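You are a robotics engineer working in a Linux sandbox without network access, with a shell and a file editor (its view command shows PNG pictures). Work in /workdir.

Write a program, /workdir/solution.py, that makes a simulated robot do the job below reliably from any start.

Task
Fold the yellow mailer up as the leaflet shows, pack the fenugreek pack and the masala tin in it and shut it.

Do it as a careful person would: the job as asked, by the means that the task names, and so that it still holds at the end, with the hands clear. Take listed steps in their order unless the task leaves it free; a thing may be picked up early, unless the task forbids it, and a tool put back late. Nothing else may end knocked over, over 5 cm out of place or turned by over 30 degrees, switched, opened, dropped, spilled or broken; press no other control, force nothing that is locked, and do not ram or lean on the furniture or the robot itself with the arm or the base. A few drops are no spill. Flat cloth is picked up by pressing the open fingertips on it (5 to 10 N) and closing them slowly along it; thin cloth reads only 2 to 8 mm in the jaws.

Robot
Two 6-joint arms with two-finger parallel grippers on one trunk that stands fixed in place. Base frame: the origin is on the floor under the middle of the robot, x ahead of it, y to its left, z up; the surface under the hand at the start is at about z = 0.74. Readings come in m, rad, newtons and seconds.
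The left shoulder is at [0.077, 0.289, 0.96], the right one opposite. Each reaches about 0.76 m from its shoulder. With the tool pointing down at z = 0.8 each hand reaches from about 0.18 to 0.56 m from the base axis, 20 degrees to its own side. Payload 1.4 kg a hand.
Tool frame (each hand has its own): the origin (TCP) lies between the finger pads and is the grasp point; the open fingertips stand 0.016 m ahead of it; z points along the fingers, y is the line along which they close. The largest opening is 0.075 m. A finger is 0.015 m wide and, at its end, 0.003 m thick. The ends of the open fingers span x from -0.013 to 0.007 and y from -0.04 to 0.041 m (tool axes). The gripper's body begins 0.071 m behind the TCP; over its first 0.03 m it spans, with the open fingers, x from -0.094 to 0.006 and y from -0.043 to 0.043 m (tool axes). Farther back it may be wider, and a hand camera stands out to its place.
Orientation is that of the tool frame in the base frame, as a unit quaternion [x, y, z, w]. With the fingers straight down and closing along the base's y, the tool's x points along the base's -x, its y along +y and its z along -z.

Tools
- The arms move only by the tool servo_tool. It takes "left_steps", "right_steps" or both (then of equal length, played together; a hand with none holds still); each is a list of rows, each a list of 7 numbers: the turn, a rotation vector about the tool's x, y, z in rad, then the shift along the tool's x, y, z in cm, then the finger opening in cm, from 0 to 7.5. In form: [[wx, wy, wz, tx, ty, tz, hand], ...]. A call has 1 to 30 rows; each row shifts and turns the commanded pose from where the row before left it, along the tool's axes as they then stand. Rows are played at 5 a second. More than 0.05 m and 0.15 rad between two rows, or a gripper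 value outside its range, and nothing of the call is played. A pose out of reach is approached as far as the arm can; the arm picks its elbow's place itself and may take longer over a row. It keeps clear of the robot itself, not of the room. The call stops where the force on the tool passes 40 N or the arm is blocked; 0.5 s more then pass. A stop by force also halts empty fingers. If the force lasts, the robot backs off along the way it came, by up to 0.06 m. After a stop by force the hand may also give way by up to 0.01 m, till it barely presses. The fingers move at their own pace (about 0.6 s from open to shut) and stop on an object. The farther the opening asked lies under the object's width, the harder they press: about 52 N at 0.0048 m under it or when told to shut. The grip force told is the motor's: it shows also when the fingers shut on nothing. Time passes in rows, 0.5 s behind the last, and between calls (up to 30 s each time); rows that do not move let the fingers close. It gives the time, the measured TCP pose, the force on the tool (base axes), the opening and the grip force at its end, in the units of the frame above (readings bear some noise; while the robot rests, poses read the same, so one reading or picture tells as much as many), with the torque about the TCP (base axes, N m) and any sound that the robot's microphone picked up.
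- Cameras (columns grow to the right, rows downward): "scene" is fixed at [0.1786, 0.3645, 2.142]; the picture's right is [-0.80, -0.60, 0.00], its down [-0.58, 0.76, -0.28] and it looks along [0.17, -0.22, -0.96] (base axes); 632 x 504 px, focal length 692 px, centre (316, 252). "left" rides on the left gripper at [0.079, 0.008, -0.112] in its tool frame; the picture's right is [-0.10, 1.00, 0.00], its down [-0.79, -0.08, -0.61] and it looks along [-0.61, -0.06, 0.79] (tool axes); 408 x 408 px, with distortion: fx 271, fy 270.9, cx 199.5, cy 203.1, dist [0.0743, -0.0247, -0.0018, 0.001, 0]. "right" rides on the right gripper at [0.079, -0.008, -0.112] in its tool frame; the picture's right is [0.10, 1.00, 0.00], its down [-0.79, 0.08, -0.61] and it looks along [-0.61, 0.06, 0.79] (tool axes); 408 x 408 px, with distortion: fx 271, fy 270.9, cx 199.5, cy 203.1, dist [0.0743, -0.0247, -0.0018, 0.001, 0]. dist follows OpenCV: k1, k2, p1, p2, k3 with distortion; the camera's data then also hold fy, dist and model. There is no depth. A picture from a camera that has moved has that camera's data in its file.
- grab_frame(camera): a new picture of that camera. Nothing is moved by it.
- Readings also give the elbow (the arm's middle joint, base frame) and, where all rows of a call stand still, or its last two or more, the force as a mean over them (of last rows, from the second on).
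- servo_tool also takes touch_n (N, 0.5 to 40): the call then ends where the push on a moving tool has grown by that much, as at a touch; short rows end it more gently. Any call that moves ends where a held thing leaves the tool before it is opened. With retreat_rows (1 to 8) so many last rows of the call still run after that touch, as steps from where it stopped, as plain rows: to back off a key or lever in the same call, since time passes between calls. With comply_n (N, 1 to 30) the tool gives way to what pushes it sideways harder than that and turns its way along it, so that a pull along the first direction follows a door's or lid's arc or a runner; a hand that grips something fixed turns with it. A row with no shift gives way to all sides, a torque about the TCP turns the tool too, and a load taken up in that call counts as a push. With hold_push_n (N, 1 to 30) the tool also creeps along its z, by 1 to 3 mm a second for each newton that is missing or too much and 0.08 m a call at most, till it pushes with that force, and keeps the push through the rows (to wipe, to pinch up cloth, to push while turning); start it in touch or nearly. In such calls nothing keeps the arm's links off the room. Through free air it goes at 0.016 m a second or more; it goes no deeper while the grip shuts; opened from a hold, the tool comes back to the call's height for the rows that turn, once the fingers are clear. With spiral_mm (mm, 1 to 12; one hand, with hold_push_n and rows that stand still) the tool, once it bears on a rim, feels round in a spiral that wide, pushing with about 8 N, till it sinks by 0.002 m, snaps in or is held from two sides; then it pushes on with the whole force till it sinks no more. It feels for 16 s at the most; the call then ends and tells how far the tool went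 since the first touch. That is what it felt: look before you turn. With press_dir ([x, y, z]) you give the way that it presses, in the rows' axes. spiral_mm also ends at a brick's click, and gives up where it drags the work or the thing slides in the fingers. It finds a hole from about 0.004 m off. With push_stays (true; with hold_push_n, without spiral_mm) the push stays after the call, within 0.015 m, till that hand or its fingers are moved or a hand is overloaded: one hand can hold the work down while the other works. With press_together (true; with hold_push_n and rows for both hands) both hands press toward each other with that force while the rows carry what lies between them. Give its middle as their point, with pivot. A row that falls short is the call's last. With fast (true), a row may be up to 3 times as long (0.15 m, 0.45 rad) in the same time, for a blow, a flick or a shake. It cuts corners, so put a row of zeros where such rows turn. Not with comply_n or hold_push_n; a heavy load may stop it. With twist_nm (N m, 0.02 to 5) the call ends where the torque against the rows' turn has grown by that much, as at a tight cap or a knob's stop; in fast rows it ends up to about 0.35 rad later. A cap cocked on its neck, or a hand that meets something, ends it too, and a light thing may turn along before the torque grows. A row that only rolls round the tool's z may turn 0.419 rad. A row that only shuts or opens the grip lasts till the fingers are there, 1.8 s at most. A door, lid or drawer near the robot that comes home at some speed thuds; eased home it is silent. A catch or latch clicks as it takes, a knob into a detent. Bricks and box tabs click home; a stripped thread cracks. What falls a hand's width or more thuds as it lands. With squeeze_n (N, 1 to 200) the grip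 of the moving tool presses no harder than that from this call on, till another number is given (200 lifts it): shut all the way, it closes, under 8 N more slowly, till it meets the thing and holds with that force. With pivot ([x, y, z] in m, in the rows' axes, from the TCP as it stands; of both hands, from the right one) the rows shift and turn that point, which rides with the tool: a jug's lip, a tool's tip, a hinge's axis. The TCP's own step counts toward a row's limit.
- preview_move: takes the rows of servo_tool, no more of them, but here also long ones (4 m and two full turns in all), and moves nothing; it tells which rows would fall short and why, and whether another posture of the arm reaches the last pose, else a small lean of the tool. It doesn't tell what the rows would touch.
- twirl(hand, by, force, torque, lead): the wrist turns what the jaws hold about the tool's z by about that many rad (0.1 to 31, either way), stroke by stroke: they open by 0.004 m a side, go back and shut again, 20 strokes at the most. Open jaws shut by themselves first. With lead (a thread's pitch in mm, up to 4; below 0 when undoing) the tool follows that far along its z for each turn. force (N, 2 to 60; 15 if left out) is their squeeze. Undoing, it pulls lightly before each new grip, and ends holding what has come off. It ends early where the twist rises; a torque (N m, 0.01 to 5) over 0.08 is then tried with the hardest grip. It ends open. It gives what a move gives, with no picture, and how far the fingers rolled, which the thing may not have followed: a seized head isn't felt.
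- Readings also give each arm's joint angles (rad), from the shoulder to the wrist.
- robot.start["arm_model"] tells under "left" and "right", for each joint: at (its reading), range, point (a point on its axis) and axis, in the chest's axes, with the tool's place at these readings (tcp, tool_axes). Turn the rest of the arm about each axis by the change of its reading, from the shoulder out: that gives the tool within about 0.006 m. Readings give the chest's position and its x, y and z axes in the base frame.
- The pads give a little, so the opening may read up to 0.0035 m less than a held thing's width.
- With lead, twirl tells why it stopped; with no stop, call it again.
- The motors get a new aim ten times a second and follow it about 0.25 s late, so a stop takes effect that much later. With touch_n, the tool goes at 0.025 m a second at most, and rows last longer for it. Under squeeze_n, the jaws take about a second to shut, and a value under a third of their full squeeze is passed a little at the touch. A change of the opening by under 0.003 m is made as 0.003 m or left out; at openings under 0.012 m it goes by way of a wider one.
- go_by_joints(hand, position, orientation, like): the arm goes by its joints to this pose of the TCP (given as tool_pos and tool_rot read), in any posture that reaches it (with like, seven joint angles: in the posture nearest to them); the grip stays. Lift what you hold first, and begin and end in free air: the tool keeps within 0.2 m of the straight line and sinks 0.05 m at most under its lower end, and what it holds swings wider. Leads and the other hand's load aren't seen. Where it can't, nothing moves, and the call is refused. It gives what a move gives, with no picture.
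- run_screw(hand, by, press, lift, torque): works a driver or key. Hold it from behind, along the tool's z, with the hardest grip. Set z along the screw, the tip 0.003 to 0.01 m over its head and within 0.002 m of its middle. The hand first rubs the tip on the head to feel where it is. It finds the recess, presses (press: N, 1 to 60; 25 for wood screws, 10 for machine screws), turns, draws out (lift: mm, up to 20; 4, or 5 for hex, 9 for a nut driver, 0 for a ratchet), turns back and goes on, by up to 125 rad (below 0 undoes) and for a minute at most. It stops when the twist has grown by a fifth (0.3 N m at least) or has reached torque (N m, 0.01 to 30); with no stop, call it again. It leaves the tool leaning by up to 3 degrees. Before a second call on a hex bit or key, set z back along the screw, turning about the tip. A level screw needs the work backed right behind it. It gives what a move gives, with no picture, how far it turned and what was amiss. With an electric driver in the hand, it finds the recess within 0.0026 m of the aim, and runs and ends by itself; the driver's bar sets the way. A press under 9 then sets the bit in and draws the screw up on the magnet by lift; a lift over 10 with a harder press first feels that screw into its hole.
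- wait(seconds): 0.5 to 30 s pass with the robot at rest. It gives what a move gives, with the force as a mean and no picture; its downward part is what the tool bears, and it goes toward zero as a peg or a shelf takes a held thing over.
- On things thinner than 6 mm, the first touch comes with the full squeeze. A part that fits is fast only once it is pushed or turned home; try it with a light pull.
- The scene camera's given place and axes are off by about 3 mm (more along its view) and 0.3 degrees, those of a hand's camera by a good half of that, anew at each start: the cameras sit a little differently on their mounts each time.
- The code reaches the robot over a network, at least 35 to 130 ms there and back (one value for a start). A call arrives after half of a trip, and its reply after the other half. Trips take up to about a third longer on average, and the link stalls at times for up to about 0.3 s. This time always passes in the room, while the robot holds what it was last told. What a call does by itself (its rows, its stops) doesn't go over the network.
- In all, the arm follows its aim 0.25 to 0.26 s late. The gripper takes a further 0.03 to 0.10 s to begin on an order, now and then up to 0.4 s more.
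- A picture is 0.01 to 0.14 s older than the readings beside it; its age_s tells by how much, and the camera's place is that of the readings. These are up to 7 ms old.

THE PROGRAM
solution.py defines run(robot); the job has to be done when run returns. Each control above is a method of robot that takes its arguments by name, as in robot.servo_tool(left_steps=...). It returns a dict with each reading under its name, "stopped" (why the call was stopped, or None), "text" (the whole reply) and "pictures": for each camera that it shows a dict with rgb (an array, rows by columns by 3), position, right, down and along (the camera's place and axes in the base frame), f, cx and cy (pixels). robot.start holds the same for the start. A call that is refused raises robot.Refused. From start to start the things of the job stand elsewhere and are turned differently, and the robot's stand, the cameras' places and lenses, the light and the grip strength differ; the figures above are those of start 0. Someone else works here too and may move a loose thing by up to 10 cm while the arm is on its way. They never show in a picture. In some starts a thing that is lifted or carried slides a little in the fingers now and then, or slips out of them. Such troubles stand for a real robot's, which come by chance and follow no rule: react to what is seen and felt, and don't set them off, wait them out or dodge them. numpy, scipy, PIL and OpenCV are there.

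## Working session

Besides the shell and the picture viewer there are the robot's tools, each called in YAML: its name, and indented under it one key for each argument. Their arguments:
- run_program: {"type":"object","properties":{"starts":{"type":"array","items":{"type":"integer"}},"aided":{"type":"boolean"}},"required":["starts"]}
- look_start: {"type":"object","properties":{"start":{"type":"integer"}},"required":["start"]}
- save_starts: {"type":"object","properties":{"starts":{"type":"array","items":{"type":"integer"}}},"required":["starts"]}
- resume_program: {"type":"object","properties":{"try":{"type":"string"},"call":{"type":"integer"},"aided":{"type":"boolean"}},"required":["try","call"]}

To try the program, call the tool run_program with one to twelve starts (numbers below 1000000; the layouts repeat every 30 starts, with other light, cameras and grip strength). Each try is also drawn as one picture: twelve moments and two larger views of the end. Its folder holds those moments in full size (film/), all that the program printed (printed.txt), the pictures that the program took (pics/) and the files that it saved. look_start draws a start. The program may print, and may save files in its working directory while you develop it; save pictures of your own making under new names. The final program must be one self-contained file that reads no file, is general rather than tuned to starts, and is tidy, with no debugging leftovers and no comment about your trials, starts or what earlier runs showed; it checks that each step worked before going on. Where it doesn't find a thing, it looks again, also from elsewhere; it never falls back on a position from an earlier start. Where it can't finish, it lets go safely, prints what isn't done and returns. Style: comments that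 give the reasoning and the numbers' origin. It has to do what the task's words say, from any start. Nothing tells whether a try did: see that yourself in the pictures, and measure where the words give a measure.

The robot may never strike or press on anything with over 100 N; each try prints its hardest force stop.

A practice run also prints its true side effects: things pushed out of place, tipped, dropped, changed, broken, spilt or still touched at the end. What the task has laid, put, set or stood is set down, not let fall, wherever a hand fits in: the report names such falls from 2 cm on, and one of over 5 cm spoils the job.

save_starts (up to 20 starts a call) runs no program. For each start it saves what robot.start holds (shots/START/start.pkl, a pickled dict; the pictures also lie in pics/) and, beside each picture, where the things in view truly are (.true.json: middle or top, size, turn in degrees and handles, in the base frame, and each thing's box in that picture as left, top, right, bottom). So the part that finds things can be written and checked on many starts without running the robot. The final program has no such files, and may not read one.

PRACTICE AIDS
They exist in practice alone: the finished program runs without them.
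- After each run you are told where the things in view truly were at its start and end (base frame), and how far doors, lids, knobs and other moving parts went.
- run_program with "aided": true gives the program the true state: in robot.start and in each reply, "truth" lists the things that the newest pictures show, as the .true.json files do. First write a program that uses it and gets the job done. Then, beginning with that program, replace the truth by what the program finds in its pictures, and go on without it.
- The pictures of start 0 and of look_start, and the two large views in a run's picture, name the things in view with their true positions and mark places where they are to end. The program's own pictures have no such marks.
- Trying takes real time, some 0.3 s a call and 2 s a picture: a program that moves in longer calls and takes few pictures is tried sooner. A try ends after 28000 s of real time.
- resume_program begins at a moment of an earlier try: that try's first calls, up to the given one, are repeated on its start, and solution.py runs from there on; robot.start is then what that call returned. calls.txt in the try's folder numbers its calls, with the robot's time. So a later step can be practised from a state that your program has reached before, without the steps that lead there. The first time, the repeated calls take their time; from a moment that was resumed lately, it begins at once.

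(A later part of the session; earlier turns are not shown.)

View /workdir/v/a.png

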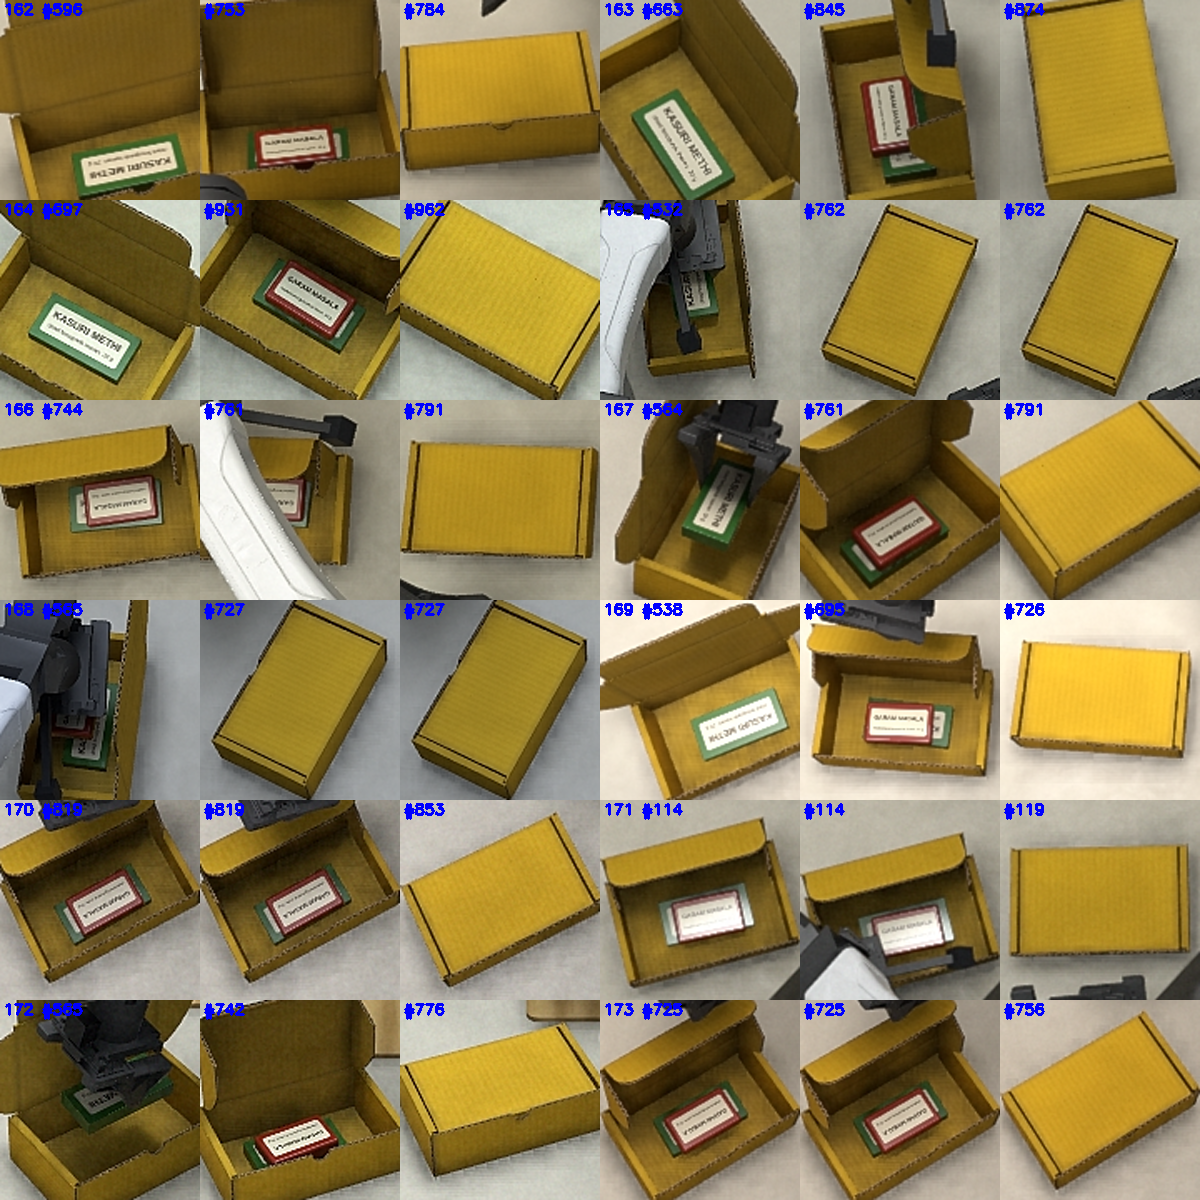

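```bash
cd /workdir; cat > /tmp/c3.py <<'E'
import glob,cv2,numpy as np
def pics(s,cam): return sorted(glob.glob('runs/115_start%d/pics/*_%s.png'%(s,cam)),key=lambda f:int(f.split('/')[-1].split('_')[0]))
def t(f):
    im=cv2.resize(cv2.imread(f),(316,252)); cv2.putText(im,f.split('start')[1].replace('/pics/',' '),(3,14),0,.5,(255,0,0),2); return im
a=pics(165,'scene')[-8:-4]+pics(168,'scene')[-8:-4]
for s in (163,164):
    p=pics(s,'scene'); print(len(p)); a+=p[0:16:2]
ims=[t(f) for f in a]; ims+=[0*ims[0]]*(-len(ims)%4)
cv2.imwrite('v/a.png',np.vstack([np.hstack(ims[i:i+4]) for i in range(0,len(ims),4)]))
E
python3 /tmp/c3.py
```

```text
89
100
```

View /workdir/v/a.png

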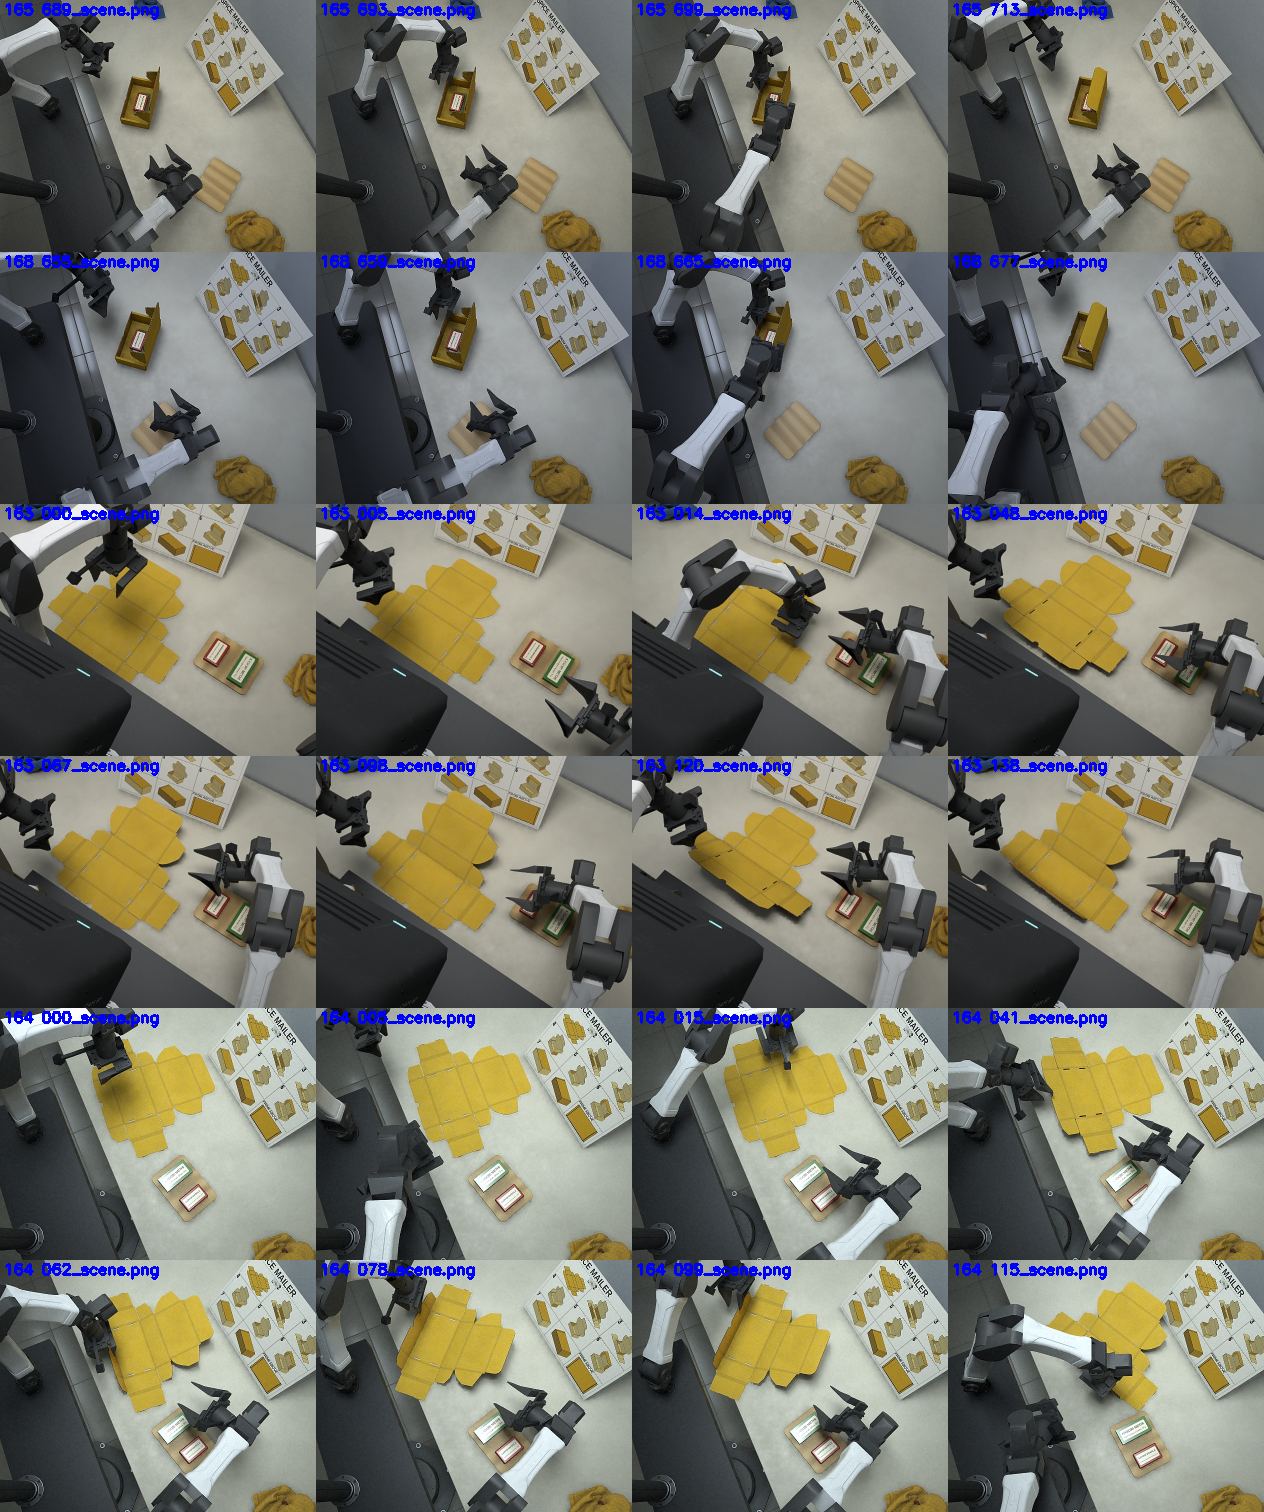

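```bash
cd /workdir; cat > /tmp/c4.py <<'E'
import glob,cv2,numpy as np
def pics(s,cam): return sorted(glob.glob('runs/115_start%d/pics/*_%s.png'%(s,cam)),key=lambda f:int(f.split('/')[-1].split('_')[0]))
def t(f):
    im=cv2.resize(cv2.imread(f),(316,252)); cv2.putText(im,f.split('start')[1].replace('/pics/',' '),(3,14),0,.5,(255,0,0),2); return im
a=pics(164,'scene')[12:16]+pics(163,'scene')[15:47:2]
ims=[t(f) for f in a]; ims+=[0*ims[0]]*(-len(ims)%4)
cv2.imwrite('v/a.png',np.vstack([np.hstack(ims[i:i+4]) for i in range(0,len(ims),4)]))
E
python3 /tmp/c4.py; sed -n 95,118p runs/115_start164/calls.txt | cut -c1-170
```

```text
95 204.9 s servo_tool
96 206.0 s servo_tool
97 208.8 s servo_tool
98 211.3 s servo_tool
99 213.7 s servo_tool
100 214.9 s servo_tool
101 217.4 s servo_tool
102 217.6 s grab_frame
103 217.8 s grab_frame
104 218.0 s grab_frame
105 223.4 s servo_tool
106 225.0 s servo_tool
107 226.8 s servo_tool
108 230.7 s servo_tool
109 230.8 s grab_frame
110 231.0 s grab_frame
111 232.2 s servo_tool
112 233.2 s servo_tool
113 234.2 s servo_tool
114 235.3 s servo_tool
115 237.1 s servo_tool
116 239.4 s servo_tool
117 241.6 s servo_tool
118 243.9 s servo_tool
```

View /workdir/v/a.png

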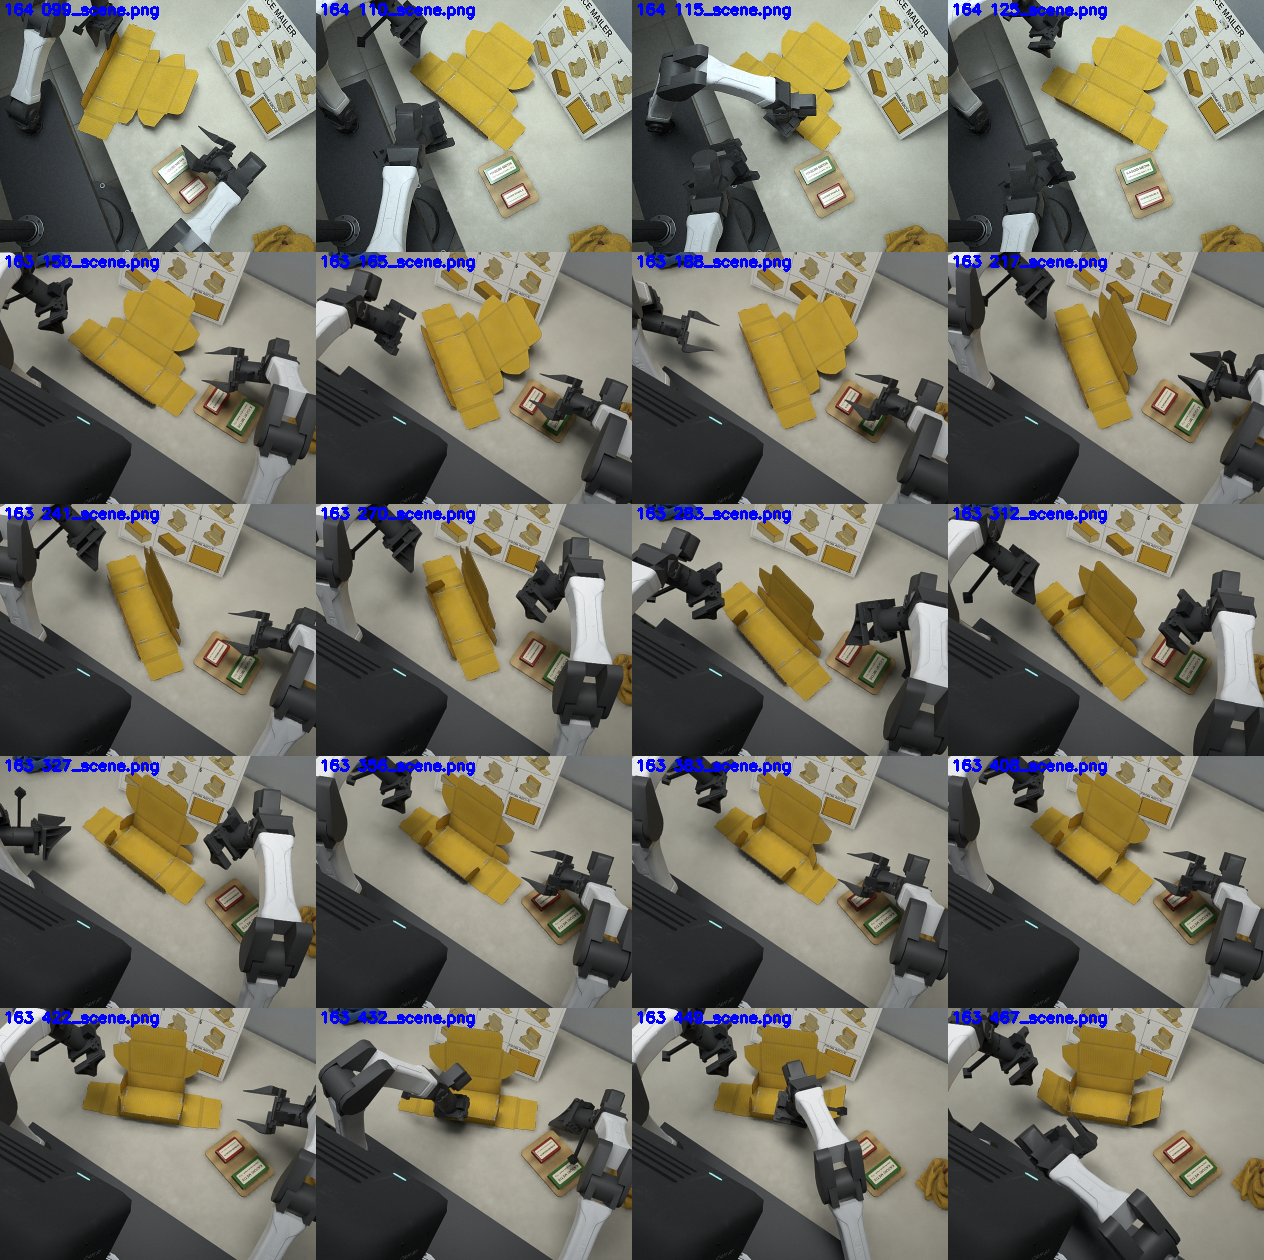

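```bash
cd /workdir; grep -n "def \|^class " src/e_job.py | head -120; grep -n -i "board" src/*.py | head -40
```

```text
20:def aimed(eyes, target, roll):
28:def sprung(angle):
34:class Job(Sight):
37:    def __init__(self, robot):
42:    def perch(self, hand, boxes, far=400, watch=None, shun=None):
73:    def review(self):
83:    def stand_clear(self, far, *toward):
88:    def get_bearings(self):
109:    def plan(self, work, hold=None, drags=2, enough=9):
138:    def make_way(self, hand, poses, gap=50):
144:    def better_place(self, work, hold, least):
172:    def carrier(self, ways, here, goal):
182:    def drag(self, goal, hand, ways, i):
198:    def pinch(self, hand, near, held, force=NO_FORCE):
206:    def let_go(self, hand, pose, aside=0):
213:    def brace(self, hand, ways, i, press=None):
230:    def unbrace(self, hand):
240:    def engage(self, hand, down, press):
248:    def bite(self):
290:    def unhook(self, hand, bite):
296:    def fold(self, name, path, entry, holds, back, press=0):
321:    def shove(self, hand, work, i, spring, most, linger=0):
336:    def push(self, changes, spots, holds, touching=(), spring=65, sways=((0, 0),), leans=LEANS, most=6, linger=0, enough=9, barred=None):
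354:    def ear(self, side, wall, to):
366:    def beside(self, hand, ways):
373:    def raise_side(self, side):
400:    def roll(self, side):
455:    def picks(self, hand, item, size):
463:        def free(box):
471:    def find(self, name, foot):
481:    def close_in(self, hand, name, item, foot, grip, later):
500:    def set_down(self, hand, pose, width):
509:    def pack(self, name, rest, attempt):
546:    def work_off(self, *steps):
567:    def attempt(self, what, act, count):
570:    def back_off(self):
581:    def tip(self, to, nearest=0):
591:    def front_fold(self, to, tilt, skew):
601:    def best_fold(self):
611:    def lift_front(self, attempt):
620:    def raise_front(self, to, skew=36):
624:    def lift_lid(self, to, holds):
629:    def crease_back(self):
637:    def raise_walls(self):
653:    def fold_ears(self):
655:        def fold_in(side, wall, least):
665:    def lock_sides(self):
668:        def lift(side):
672:        def lock(side):
680:    def fill(self):
686:    def wing(self, side, attempt):
697:    def bend_flap(self):
703:    def close(self):
708:        def is_open():
711:        def wing_out(side):
714:        def flap_out():
717:        def fold_in(side):
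729:    def press_lid(self):
734:    def shut(self):
src/d_sight.py:159:# The thickness of the board that the items lie on, and the score from which an item counts as found: in full view its
src/d_sight.py:162:BOARD = 9
src/d_sight.py:174:def find_item(view, name, foot=BOARD):
src/d_sight.py:201:        # The board with what lies on it stands 27 mm high, cloths and the leaflet's lower part up to 120 mm.
src/e_job.py:103:        # The leaflet's drawings, the wooden board and some cloths come close to the card's colour.
src/e_job.py:510:        """An item lies on the board, unless it has been dropped or pushed off it."""
src/e_job.py:511:        size, foot = ITEMS[name][0], (BOARD, BOARD, 0)[attempt % 3]
```

```bash
cd /workdir; sed -n 1,236p src/e_job.py
```

```text
# ---------------------------------------------------------------- the job
# Leans that let the hand come in from beside the lid.
SIDEWAYS = [(s * a, b) for s in (-1, 1) for a in (35, 45, 55, 65, 75) for b in (-20, -10, 0, 10, 20, 32, 45)]
# Where a hand may pin the blank down, as (u, v, cost): on its floor, or on a side wall that still lies flat.
FLOOR_SPOTS = [(u, v, 0) for u in (-80, -40, 0, 40, 80) for v in (-30, 0, 25)]
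WALL_SPOTS = [(s * u, v, (u - 165) / 100) for s in (-1, 1) for u in (165, 177, 190) for v in (-18, -8, 4)]
# (x, y, yaw) that the box may be drawn to: where both arms reach, with its front wall roughly toward the robot.
PLACES = np.array([(x, y, yaw) for x in (*range(270, 320, 10), *range(320, 490, 20)) for y in range(-80, 410, 40) for yaw in range(-135, -50, 10)], float)
# Where a finger gets under the lid, whose wings and flap stand out: (panel, spot at first, spot later).
WING_SPOTS = [(side + ' wing', (s * u, v), (s * later, v)) for side, s in SIGN.items() for u, later, v in ((122, 106, 200), (112, 100, 216))]
FLAP_SPOTS = [('flap', (u, v)) for u in (-68, 68) for v in (252, 265)]
# The squeeze (N) for the goods: many times what their weight needs, and too little to crush a light carton.
GENTLE = 9
# The place at which the arms have the most ways for the most steps.
HOME = np.array([400, 190, -113])
# Where a waiting hand may put its camera.
PERCHES = lattice((100, -520, 960), (460, 680, 1140), 60)


def aimed(eyes, target, roll):
    """Tool poses that put the camera at these places and the target into the free upper half of its picture."""
    along = unit(target - eyes)
    level = unit(np.cross(Z, along))
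    axes = np.stack([np.cross(level, along), level, along], -1) @ spin(Z, np.radians(roll)) @ spin(Y, np.radians(17))
    return frame(axes, eyes) @ shift((-79, 0, 112))


def sprung(angle):
    """Where a crease comes to rest that has been held at this angle for a few seconds.  The card gives elastically
    for the first 20 degrees and keeps two thirds of the rest, so a right angle takes bending to about 155."""
    return 0.66 * angle - 14


class Job(Sight):
    """The steps of the job. Each ends with a review, from which the next one is chosen."""

    def __init__(self, robot):
        super().__init__(robot)
        # The last poses of the ways that the present step has tried, and the tries left: the job takes about 22 steps.
        self.used, self.tries = [], 64

    def perch(self, hand, boxes, far=400, watch=None, shun=None):
        """Send a hand to wait beside the box, with its camera on it, out of the scene camera's way and clear of the
        postures that the other arm is to take."""
        points = np.vstack([moved(box, cloud(self.angles)[::20]) for box in boxes])
        target, watch = moved(boxes[-1], (0, 45, 20)), points if watch is None else watch
        poses = np.vstack([aimed(PERCHES, target, roll) for roll in (-40, 0, 40, 140, 180, 220)])
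        q, margin = hand.roughly(poses)
        good = (margin > 0.15) & (trunk_gap(poses) > 25)
        poses, q = poses[good], q[good]
        hull, links = moved(poses, HULL), bones(forward(hand.side, q)[1])
        near = cKDTree(points).query(hull[:, ::3])[0].min(-1)
        arm = np.concatenate([links[:, 3:], moved(poses, BLOCKS.mean(1)), poses[:, None, :3, 3]], 1) - self.eye
        aside = np.sqrt(np.maximum((arm ** 2).sum(-1)[..., None] - (arm @ unit(watch - self.eye).T) ** 2, 0)).min(1)
        sight = moved(poses, (79, 0, -112)) - target
        # In turn: card hidden from the scene camera; the distance; a view from some 40 degrees above; nearness to the
        # card; the way there; crossing to the other arm's side; and poses that will not do at all.
        cost = (12 * (aside < 65).mean(1)
                + abs(np.linalg.norm(sight, axis=1) - far) / 80
                + abs(unit(sight)[:, 2] - 0.62) * 4
                + np.maximum(150 - near, 0) / 25
                + joint_distance(q, hand.goal) / 600
                + np.maximum((poses[:, 1, 3] - target[1]) * SIGN[hand.side] + 100, 0) / 10
                + 99 * ((self.ground.above(hull).min(-1) < 30) | (hull[..., 2].min(-1) < TABLE + 60)
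                        | (links[..., 1].min(-1) < -560)))
        best = np.argsort(cost)[:300]
        others = [self.hands[other(hand.side)].q, *([] if shun is None else shun)]
        gap = np.min([arms_gap(hand.side, q[best], one) for one in others], 0)
        best = best[(cost[best] + np.maximum(70 - gap, 0) / 5).argmin()]
        if joint_distance(q[best], hand.goal) > 30:
            self.travel(hand, poses[best], 75)

    def review(self):
        """Both hands aside, the one that lies on top first, and a look with all three cameras; from other distances if
        the pictures make no sense."""
        for far, least in ((400, 0.6), (520, 0.5), (330, 0.4), (450, 0.25)):
            for hand in sorted(self.hands.values(), key=lambda hand: -hand.pose()[2, 3]):
                self.perch(hand, [self.box], far)
            if self.survey(least):
                return
        raise Trouble('the box is not to be made out')

    def stand_clear(self, far, *toward):
        """Both arms out of the scene camera's view of the whole table."""
        for hand in sorted(self.hands.values(), key=lambda hand: -abs(hand.pose()[1, 3])):
            self.perch(hand, [self.box, *toward], far, flat(lattice((230, -420), (700, 520), 60)) + TABLE * Z)

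    def get_bearings(self):
        """Find the blank and what stands around it: roughly at first, then with both arms far out of the picture."""
        self.eye = camera_pose(self.robot.start['pictures']['scene'])[:3, 3]
        for far in (None, 560, 440, 660):
            if far:
                self.stand_clear(far)
            view = self.view('scene')
            score, place = find_blank(view)
            items = [spot for match, spot in (find_item(view, name) for name in ITEMS) if match > SURE]
            self.box = lying(*place)
            self.ground = Ground(view, self.box, items)
            if far and score > 0.5 and items:
                break
        if score < 0.3:
            raise Trouble('the mailer is nowhere to be seen')
        # The leaflet's drawings, the wooden board and some cloths come close to the card's colour.
        blank = Fit([view], place, {})
        clutter = np.uint8(view.yellow > 0.2) & (1 - cv2.dilate(blank.silhouette(0, blank.panels()), disc(8)))
        self.clutter = cv2.dilate(cv2.morphologyEx(clutter, cv2.MORPH_CLOSE, disc(18)), disc(2))
        self.review()

    def plan(self, work, hold=None, drags=2, enough=9):
        """Choose hand and ways.  Where the box lies badly for all of them, it is first drawn to a better place.
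        A step that keeps failing turns more and more to other ways than those that it has used."""
        for pose in self.used[:-1]:
            apart = np.linalg.norm(moved(work.poses[:, -1], HULL) - moved(pose, HULL), axis=-1).mean(1)
            work.merit -= 0.4 * (apart < 50)
        for attempt in range(drags + 1):
            best = choose(self.hands, self.box, self.ground, work, hold)
            # A way is good enough if its joints keep half the spare range that counts.
            wanted = work.merit.max() + (hold.merit.max() - 1.3 if hold else 0) + 0.5
            if attempt == drags or (best and best[0] > min(wanted, enough)):
                break
            haul = None
            with suppress(Trouble):
                haul = self.better_place(work, hold, best[0] + 0.45 if best else -9)
            if haul is None:
                break
            self.drag(*haul)
        if best is None:
            raise Trouble('no way to get at it')
        note('plan %.2f %s room %.0f' % (best[0], best[1], work.room[best[2]]), hold and self.tell(hold.poses[best[3], 0]), self.tell(work.poses[best[2], 1]))
        _, side, i, j = best
        self.used.append(work.poses[i, -1])
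        if hold:
            self.make_way(self.hands[other(side)], self.box @ hold.poses[j], 35)
        else:
            self.make_way(self.hands[side], self.box @ work.poses[i])
        return self.hands[side], i, j

    def make_way(self, hand, poses, gap=50):
        """Send the other arm aside if it is near to where a hand's arm will be in any of these poses."""
        idle, q = self.hands[other(hand.side)], hand.roughly(poses)[0]
        if arms_gap(hand.side, q, idle.q).min() < gap:
            self.perch(idle, [self.box], shun=q)

    def better_place(self, work, hold, least):
        """(goal, hand, ways, index) of a haul to where the ways score better, or towards there; or None."""
        start, held = place_of(self.box), {**self.angles, FRONT: max(self.angle(FRONT), 80)}
        grounded = (95, 160) if self.angle('floor') > 8 else (0,) if self.angle(BACK) > 8 else (0, 95, 160)
        for gripped in (False,) if self.angle(FRONT) < 36 else (True, False):
            spots = [(u, v, abs(u) / 250 + abs(v - 45) / 300) for u in (-50, 0, 50) for v in grounded]
            ways = pinch_ways(FRONT, [self.angles, held], held) if gripped else hold_ways([self.angles] * 2, spots)
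            here = {side: ways.ranked(hand, self.box, self.ground, 0.08, 999) for side, hand in self.hands.items()}
            if any(here.values()):
                break
        # A fingertip pressed on the floor cannot turn the blank.
        places = PLACES if gripped else np.r_[np.unique(PLACES * (1, 1, 0) + start * Z, axis=0), start + flat(lattice((8, -32), (40, 32), 8))]
        for angles in (self.angles, work.stages[-1][0]):
            places = places[self.ground.bears(lying(*places.T), angles)]
        toll = sum(np.linalg.norm((places - to) * (1, 1, 3), axis=1) for to in (start, HOME)) / 500
        hopes = np.array([[work.hope(hand, lying(*place), self.ground) for place in places] for hand in self.hands.values()]) - toll
        likely = [i for i in dict.fromkeys(np.argsort(-hopes).T.ravel()) if hopes[:, i].max() > -9]
        best, worth = None, -9
        for count, i in enumerate(likely[:30 if least > -9 else 150]):
            if best and count >= 30:
                break
            found = choose(self.hands, lying(*places[i]), self.ground, work, hold, 0.13)
            for share in (1, 0.7, 0.4) if found and found[0] > least else ():
                goal, value = start + (places[i] - start) * share, found[0] - toll[i] - 3 * (1 - share)
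                if value > worth and abs(goal - start).max() > 8 and (carrier := self.carrier(ways, here, goal)):
                    best, worth = (goal, *carrier), value
        return best

    def carrier(self, ways, here, goal):
        """The best (hand, ways, index) that can draw the box from where it lies to a goal, or None."""
        found, heading = [], unit(moved(inverse(self.box), lying(*goal)[:3, 3]))
        for side, hand in self.hands.items() if self.ground.bears(lying(*goal), self.angles) else ():
            there = {i: (score, q) for score, i, q in ways.ranked(hand, lying(*goal), self.ground, 0.08, 999)}
            # A pressed finger that points the way it goes digs in.
            found += [(score + there[i][0] - ways.press / 4 * max(ways.poses[i, 0, :3, 2] @ heading, 0), side, i)
                      for score, i, q in here[side] if i in there and abs(q - there[i][1]).max() < 2]
        return found and (self.hands[max(found)[1]], ways, max(found)[2])

    def drag(self, goal, hand, ways, i):
        """Draw the box over the table: by a wall that stands up, else by a fingertip pressed on its floor."""
        note('drag', place_of(self.box), goal)
        ends, poses = np.array([self.box, lying(*goal)]), ways.poses[i]
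        pinned = len(poses) == 1
        self.perch(self.hands[other(hand.side)], ends, shun=hand.roughly(ends @ poses[-1])[0])
        self.brace(hand, ways, i, 12 if pinned else 0)
        steps = [inverse(self.box) @ lying(*p) for p in np.linspace(place_of(self.box), goal, 4)]
        # The pads grip the card better (0.7 or more) than the card the table (0.45), so 12 N down carry the 7 N forward
        # that it takes.
        force = 7 * unit(steps[-1][:3, 3]) - 12 * Z if pinned else NO_FORCE
        self.move(hand, [(step @ poses[-1], 0, force) for step in steps], step=16, swing=0.06)
        self.box = lying(*goal)
        self.unbrace(hand)
        self.review()

    def pinch(self, hand, near, held, force=NO_FORCE):
        """Close the jaws on a panel. The 3 mm card reads over 1.6 mm in them, though the pads give."""
        self.move(hand, [near], step=15, hold=1)
        self.settle(hand, 3)
        self.move(hand, [(near, 16), (held, 0, force)], step=5, hold=4, squeeze_n=40)
        if hand.width < 1.6:
            raise Trouble('the jaws shut on nothing')

    def let_go(self, hand, pose, aside=0):
        """A wall that springs back against a finger would ride up with it, so the jaws can open more to the front."""
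        held, pose = pose, shift(-aside * Y) @ pose
        self.move(hand, [held] * 3 + [(pose, 26 + 1.8 * aside)] * 4 + [pose @ shift(-45 * Z)], hold=0)
        if self.rocks():
            self.withdraw(hand, pose @ shift(-45 * Z), 70 * Z)

    def brace(self, hand, ways, i, press=None):
        """Take hold of the box: one pose pins it to the table, several grip its front wall."""
        poses = self.holds[hand.side] = ways.poses[i]
        if len(poses) == 1:
            # On a tipped blank the spot is up in the air at first. More than 16 N would tip the soft wrist over.
            rise = max(61.5 - moved(poses[0], TIP)[1], 0) * np.tan(np.radians(min(self.angle('floor'), 50)))
            self.travel(hand, self.box @ shift((25 + rise) * Z) @ poses[0], ways.stages[0][1])
            self.loose.add('floor')
            self.move(hand, [shift(8 * Z) @ poses[0], poses[0]], step=12, hold=1)
            self.angles['floor'] *= rise == 0
            self.move(hand, [(poses[0], None, -part * (press or 16) * Z) for part in (0.3, 0.6, 1)])
        else:
            self.travel(hand, self.box @ poses[0], 44)
            self.look(hand)
            self.loose.add(FRONT)
            self.pinch(hand, poses[1], poses[2], -(10 if press is None else press) * Z)

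    def unbrace(self, hand):
        """Take the force off first: an arm that is still sprung would flick the box as it lets go."""
        poses, pose = self.holds.pop(hand.side), self.at(hand)
        if len(poses) == 1:
            self.move(hand, [(pose, None, -8 * Z), pose, shift(20 * Z) @ pose], hold=0)
            if self.rocks():
                self.withdraw(hand, shift(20 * Z) @ pose, 60 * Z)
```

```bash
cd /workdir; sed -n 150,275p src/d_sight.py; grep -n "def " src/b_ways.py src/d_watch.py
```

```text
def rectangle(length, width):
    return np.array([(-1, -1), (1, -1), (1, 1), (-1, 1)]) * (length, width) / 2


PACK, TIN = 'fenugreek pack', 'masala tin'
# Length, width and height; the white label's length and width; weights of log red, green and blue that pick out the colour.
ITEMS = {PACK: ((110, 54, 18), (92, 37), [(-1, 1, 0), (0, 2, -2)]), TIN: ((85, 52, 18), (68, 34), [(1, -2, 1), (1, 0, -1)])}
# The thickness of the board that the items lie on, and the score from which an item counts as found: in full view its
# coloured rim
# around the label scores 0.4 or more, anything else under 0.2.
BOARD = 9
SURE = 0.25


def hue(view, name):
    """1 where a picture has an item's colour, -1 where it has not."""
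    shade = np.log(view.colour + 10)
    light = (view.colour.min(-1) > 70) & (view.yellow < 0.2)
    grey = np.median(shade[light], axis=0) if light.any() else 0
    return (((shade - grey) @ np.float32(ITEMS[name][2]).T).min(-1) * 6 - 1).clip(-1, 1)


def find_item(view, name, foot=BOARD):
    """(score, place) of an item that lies flat at this height, by the coloured rim around its white label."""
    size, label, _ = ITEMS[name]
    image = from_above(view, hue(view, name) * view.seen, foot + size[2])
    return best_match(image, [rectangle(*size[:2])], [rectangle(*label)], range(-90, 90, 6))


class Ground:
    """Where the table ends in front, where it is free, and how high the things on it may stand."""

    def __init__(self, view, box, items):
        blank = cv2.dilate(footprint(OUTLINE.values(), place_of(box)), disc(3))
        known = from_above(view, view.seen) > 0.99
        colour = cv2.GaussianBlur(np.log(from_above(view, view.colour) + 10), (0, 0), 1)
        tint = colour - np.median(colour[known & (cv2.dilate(blank, disc(6)) > blank)], axis=0)
        # The bare table changes only slowly in brightness, under soft shadows, and hardly at all in tint.
        busy = (np.hypot(*np.gradient(colour.mean(-1))) > 0.04) | (np.ptp(tint, axis=-1) > 0.25)
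        plain = cv2.morphologyEx((known & ~busy) | blank, cv2.MORPH_OPEN, disc(3))
        labels = cv2.connectedComponents(plain, connectivity=4)[1]
        free = labels == labels[cell_of(box[:3, 3])]
        bright = free & (tint.mean(-1) > -0.4)
        first = bright.argmax(0)
        columns = np.flatnonzero(bright.any(0) & known[np.maximum(first - 5, 0), range(len(first))])
        self.edge = min(np.percentile(np.r_[CELLS[first[columns], 0, 0], box[0, 3]], 30) - 8, box[0, 3] - 90)
        front = CELLS[..., 0] < self.edge + 25
        margin = cv2.distanceTransform((free | front).astype(np.uint8), cv2.DIST_L2, 3) * CELL
        things = cv2.morphologyEx((known & busy & ~free & ~front).astype(np.uint8), cv2.MORPH_CLOSE, disc(5))
        # The board with what lies on it stands 27 mm high, cloths and the leaflet's lower part up to 120 mm.
        far = np.min([np.linalg.norm(CELLS - place[:2], axis=-1) for place in items] + [np.full(free.shape, 999)], 0)
        labels = cv2.connectedComponents(cv2.dilate(things, disc(3)))[1]
        low = far < np.where(np.isin(labels, labels[far < 20]), 200, 135)
        self.roof = np.where(margin > 3, -99, np.where(low, 42, 999))
        solid = cv2.morphologyEx(things, cv2.MORPH_OPEN, disc(3))
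        self.height = cv2.dilate(solid * np.where(low, 28, 120).astype(np.uint8), disc(2))

    def above(self, points):
        """How far points lie above the things on the table."""
        height = self.height[cell_of(points)]
        return np.where(height > 0, points[..., 2] - TABLE - height, 99)

    def bears(self, box, angles):
        """Whether the box can lie there: its floor on the table and all of it clear of other things."""
        points = moved(box, cloud(angles)[::3])
        corners = moved(box, flat(OUTLINE['floor']))
        # Card that is nearer than x = 163 could brush the robot's stand.
        clear = (points[..., 2] - TABLE > self.roof[cell_of(points)]) & (points[..., 0] > 163)
        return (corners[..., 0].min(-1) > self.edge - 10) & clear.all(-1)


# ---------------------------------------------------------------- fitting the box to pictures
# The four slots in the floor that take the side walls' tabs.
SLOTS = [anticlockwise([(s * 94, t * 18), (s * 100, t * 18), (s * 100, t * 45), (s * 94, t * 45)])[::-1]
         for s in (1, -1) for t in (1, -1)]


def lineage(name):
    """A panel and all that it hangs on."""
    return [name] + lineage(PANELS[name][0]) if name else []


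def edge_table():
    """Points on the panels' outlines, their outward normals, their panels and the panel joined there (-1: cut edge)."""
    rows = []
    for name, outline in [*OUTLINE.items(), *(('floor', slot) for slot in SLOTS)]:
        for point, normal in zip(*rim(outline, 5)):
            u, v = abs(point[0]), point[1]
            # The thumb notch and the locking tabs are not in the outlines.
            if (u < 12 and v < -120) or (u > 234 and 16 < abs(v) < 47):
                continue
            joined = [INDEX[to] for to in NAMES if to != name and outside(to, point + normal) < 0]
            rows.append((point, normal, INDEX[name], (joined + [-1])[0] if outline is OUTLINE[name] else -1))
    return [np.array(column) for column in zip(*rows)]


EDGE_POINT, EDGE_NORMAL, EDGE_PANEL, EDGE_JOINED = edge_table()
RIDES_ON = np.array([[to in lineage(name) for to in NAMES] for name in NAMES])
CREASE_POINT, _, CREASE_AXIS = map(np.array, zip(*[crease(name) for name in NAMES]))


PANEL_CORNERS = np.array([flat(OUTLINE[name][np.minimum(range(8), len(OUTLINE[name]) - 1)]) for name in NAMES])


def first_hit(panels, eye, rays):
    """For each ray, the panel that it meets first (-1: none) and how far away."""
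    far = np.full((len(NAMES) + 1, len(rays)), 1e6, np.float32)
    for i, name in enumerate(NAMES):
        start, way = moved(inverse(panels[i]), eye), rays @ panels[i, :3, :3]
        run = (HALF * np.sign(start[2]) - start[2]) / (way[:, 2] + 1e-9)
        far[i + 1] = np.where((run > 0) & (outside(name, start + way * run[:, None]) < 0), run, 2e6)
    return far.argmin(0) - 1, far.min(0)


class Fit:
    """The box's place, its creases' angles and the errors of the cameras' poses, fitted to the card's edges.
    x holds them in this order, the errors as a turn (degrees) about each view's pivot and a shift (mm)."""

    def __init__(self, views, place, angles):
        self.views = views
        self.prior = np.r_[place, [angles.get(name, 0) for name in NAMES], np.zeros(6 * len(views))]
        self.x = self.prior.copy()

    def error(self, k):
src/b_ways.py:14:    def __init__(self, options, stages, press=0):
src/b_ways.py:39:    def ranked(self, hand, box, ground, spare, most=100, some=slice(None)):
src/b_ways.py:72:    def hope(self, hand, box, ground, spare=0.13):
src/b_ways.py:78:def pointing(along, across, tip):
src/b_ways.py:83:def upright(heading, aside, ahead, tip=(0, 0, 0)):
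src/b_ways.py:93:def blend(a, b, part):
src/b_ways.py:97:def between(path, part):
src/b_ways.py:103:def keyed(keys, step):
src/b_ways.py:114:    def __init__(self, along, camera, lean):
src/b_ways.py:117:    def pose(self, tilt, height=1):
src/b_ways.py:124:def bite_ways(angles, tilt):
src/b_ways.py:134:def grasps(name, depth):
src/b_ways.py:148:def pinch_ways(name, path, entry=None, leave=3, depth=22):
src/b_ways.py:167:def pins(spots, opening=0):
src/b_ways.py:172:def hold_ways(path, spots, opening=0):
src/b_ways.py:186:def grip_ways(path, upright_at=87):
src/b_ways.py:198:def behind(name, panel, spot, hand, edges=SHUT_EDGES, face=1):
src/b_ways.py:207:def moving(path):
src/b_ways.py:212:def facing(path):
src/b_ways.py:223:    def __init__(self, path, spot, hand, sway):
src/b_ways.py:227:    def at(self, step):
src/b_ways.py:236:def push_ways(path, spots, touching=(), sways=((0, 0),), leans=LEANS):
src/b_ways.py:289:    def __init__(self, keys, side, angles, along, heading, ahead):
src/b_ways.py:303:    def at(self, step):
src/b_ways.py:325:def roll_ways(keys, side, angles):
src/b_ways.py:345:    def __init__(self, keys, angles, along, heading, aside):
src/b_ways.py:348:    def at(self, step):
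src/b_ways.py:359:def astride_ways(keys, angles):
src/b_ways.py:372:def side_grip(size, lean, roll, flip):
src/b_ways.py:382:def place_ways(angles, size, rest):
src/b_ways.py:406:def arms_gap(side, q, other_q):
src/b_ways.py:417:def other(side):
src/b_ways.py:421:def choose(hands, box, ground, work, hold=None, spare=0.08):
src/d_watch.py:16:    def __init__(self, robot):
src/d_watch.py:20:    def expect(self, changes):
src/d_watch.py:25:    def angle(self, *names):
src/d_watch.py:28:    def locked(self, side):
src/d_watch.py:32:    def view(self, camera):
src/d_watch.py:44:    def options(self, name, angles, loose):
src/d_watch.py:65:    def spreads(self, angles, bent):
src/d_watch.py:72:    def locate(self, views, place, angles, loose, far):
src/d_watch.py:87:    def survey(self, least=0.5):
src/d_watch.py:107:    def adopt(self, fit):
src/d_watch.py:120:    def follow(self, view, spreads, *searches):
src/d_watch.py:134:    def look(self, hand):
src/d_watch.py:151:    def spot(self, name, camera, foot):
src/d_watch.py:156:    def take_stock(self, view):
```

```bash
cd /workdir; nproc; cat dd.sh dv.sh; cat dev/dry.py 2>/dev/null | head -150; ls dev; cat /tmp/base.py; ls runs/115_start164; ls shots | tr '\n' ' '
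```

```text
2
cd /workdir; cat src/a_*.py src/b_*.py src/c_*.py src/d_*.py dev/d_aid.py src/e_*.py dev/z_run.py dev/x.py > solution.py
export OMP_NUM_THREADS=1 OPENBLAS_NUM_THREADS=1
echo "$@" | tr ' ' '\n' | xargs -P2 -I{} sh -c 'python3 dev/dry.py {} > /tmp/dry_{}.txt 2>&1'
for s in "$@"; do echo "#$s $(python3 dev/brief.py /tmp/dry_$s.txt)"; done
cd /workdir; cat src/a_*.py src/b_*.py src/c_*.py src/d_*.py dev/d_aid.py src/e_*.py dev/z_run.py dev/x.py > solution.py
# dry run: an ideal robot; the card does not move
import sys,os,pickle,runpy,glob,time,numpy as np
os.makedirs('/tmp/dry%s'%sys.argv[1:2][0:1].__repr__().strip("[]'"),exist_ok=True); os.chdir('/tmp/dry%s'%sys.argv[1:2].__repr__().strip("[]'")); sys.path.insert(0,'/workdir')
from util import load
G=runpy.run_path('/workdir/solution.py'); st,tr=load(int(sys.argv[1]) if len(sys.argv)>1 else 19); st['truth']=[]; st['t']=999*int(os.environ.get('RES',0))
class Rb:
    start=st; Refused=Exception; T=0
    def servo_tool(s,**k): s.T+=.2*len(k.get('left_steps') or k.get('right_steps'))+.7; return dict(st,t=s.T,stopped=None,text='t:')
    def go_by_joints(s,**k): return dict(st,t=s.T,stopped=None,text='t:')
    def wait(s,seconds): s.T+=seconds; return dict(st,t=s.T,stopped=None,text='t:')
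    def grab_frame(s,camera): return {'pictures':{camera:None}}
def heard(s,r):
    for h in s.hands.values(): h.q=h.goal; h.read_pose=G['forward'](h.side,h.q)[0]; h.width=max(h.opening,3) if h.opening<30 or h.opening>74 else (54 if h.opening<44.5 else h.opening+6)
G['Rig'].heard=heard; G['Sight'].loud=False; G['Sight'].dry=True; rb=Rb(); t=time.time(); g=G['Job'](G['Spy'](rb))
g.robot.things={k:v for k,v in tr.items() if 'yellow' not in k}
try: G['main'](g); ok='dry ok'
except G["Trouble"] as e:
    import traceback; ok="TROUBLE %s"%e
print(''.join(l for l in open('out.txt') if '==' not in l and ' F ' not in l),end=''); print(ok,'%.0f s sim, %.0f s cpu'%(rb.T,time.time()-t))
__pycache__
base0.py
brief.py
cal.py
card.py
d_aid.py
dry.py
e1.py
e2.py
e3.py
ed.py
f1.py
feas.py
fita.py
fitc.py
fitc2.py
fitc3.py
fitk.py
geo.py
kin0.py
lab.py
lay.py
maps.py
ov.py
prim.py
rig1.py
rig2.py
rig3.py
rig4.py
rig5.py
sets.py
show.py
t.py
top.py
vis0.py
vtest.py
x.py
x_main.py
x_roll.py
z_run.py
exec(open('/workdir/dev/lab.py').read())
def note(*a): print(*a)
Sight=Watch
exec(open('/workdir/src/e_job.py').read())
def tell(P): z=-P[:3,2]; return '[%.0f %.0f %.0f h%.0f l%.0f,%.0f]'%(*moved(P,TIP),np.degrees(np.arctan2(P[1,0],P[0,0])),np.degrees(np.arcsin(z[0])),np.degrees(np.arcsin(z[1])))
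def job(run,start,call):
    fs=sorted(int(os.path.basename(f)[:-4]) for f in glob.glob('/workdir/runs/%03d_start%d/st/[0-9]*.pkl'%(run,start))); call=max(c for c in fs if c<=call)
    d,H,a,box,t=state(run,start,call)
    g=Job.__new__(Job); g.__dict__.update(d); g.hands=H; g.ground=Ground.__new__(Ground); g.ground.__dict__.update(pickle.load(open('/workdir/runs/%03d_start%d/st/ground.pkl'%(run,start),'rb'))); g.tell=tell; g.truth=t
    return g
calls.txt
film
film.png
pics
printed.txt
solution.py
0 1 10 11 12 13 14 15 16 17 18 19 2 20 21 22 23 24 25 26 27 28 29 3 4 5 6 7 8 9 
```

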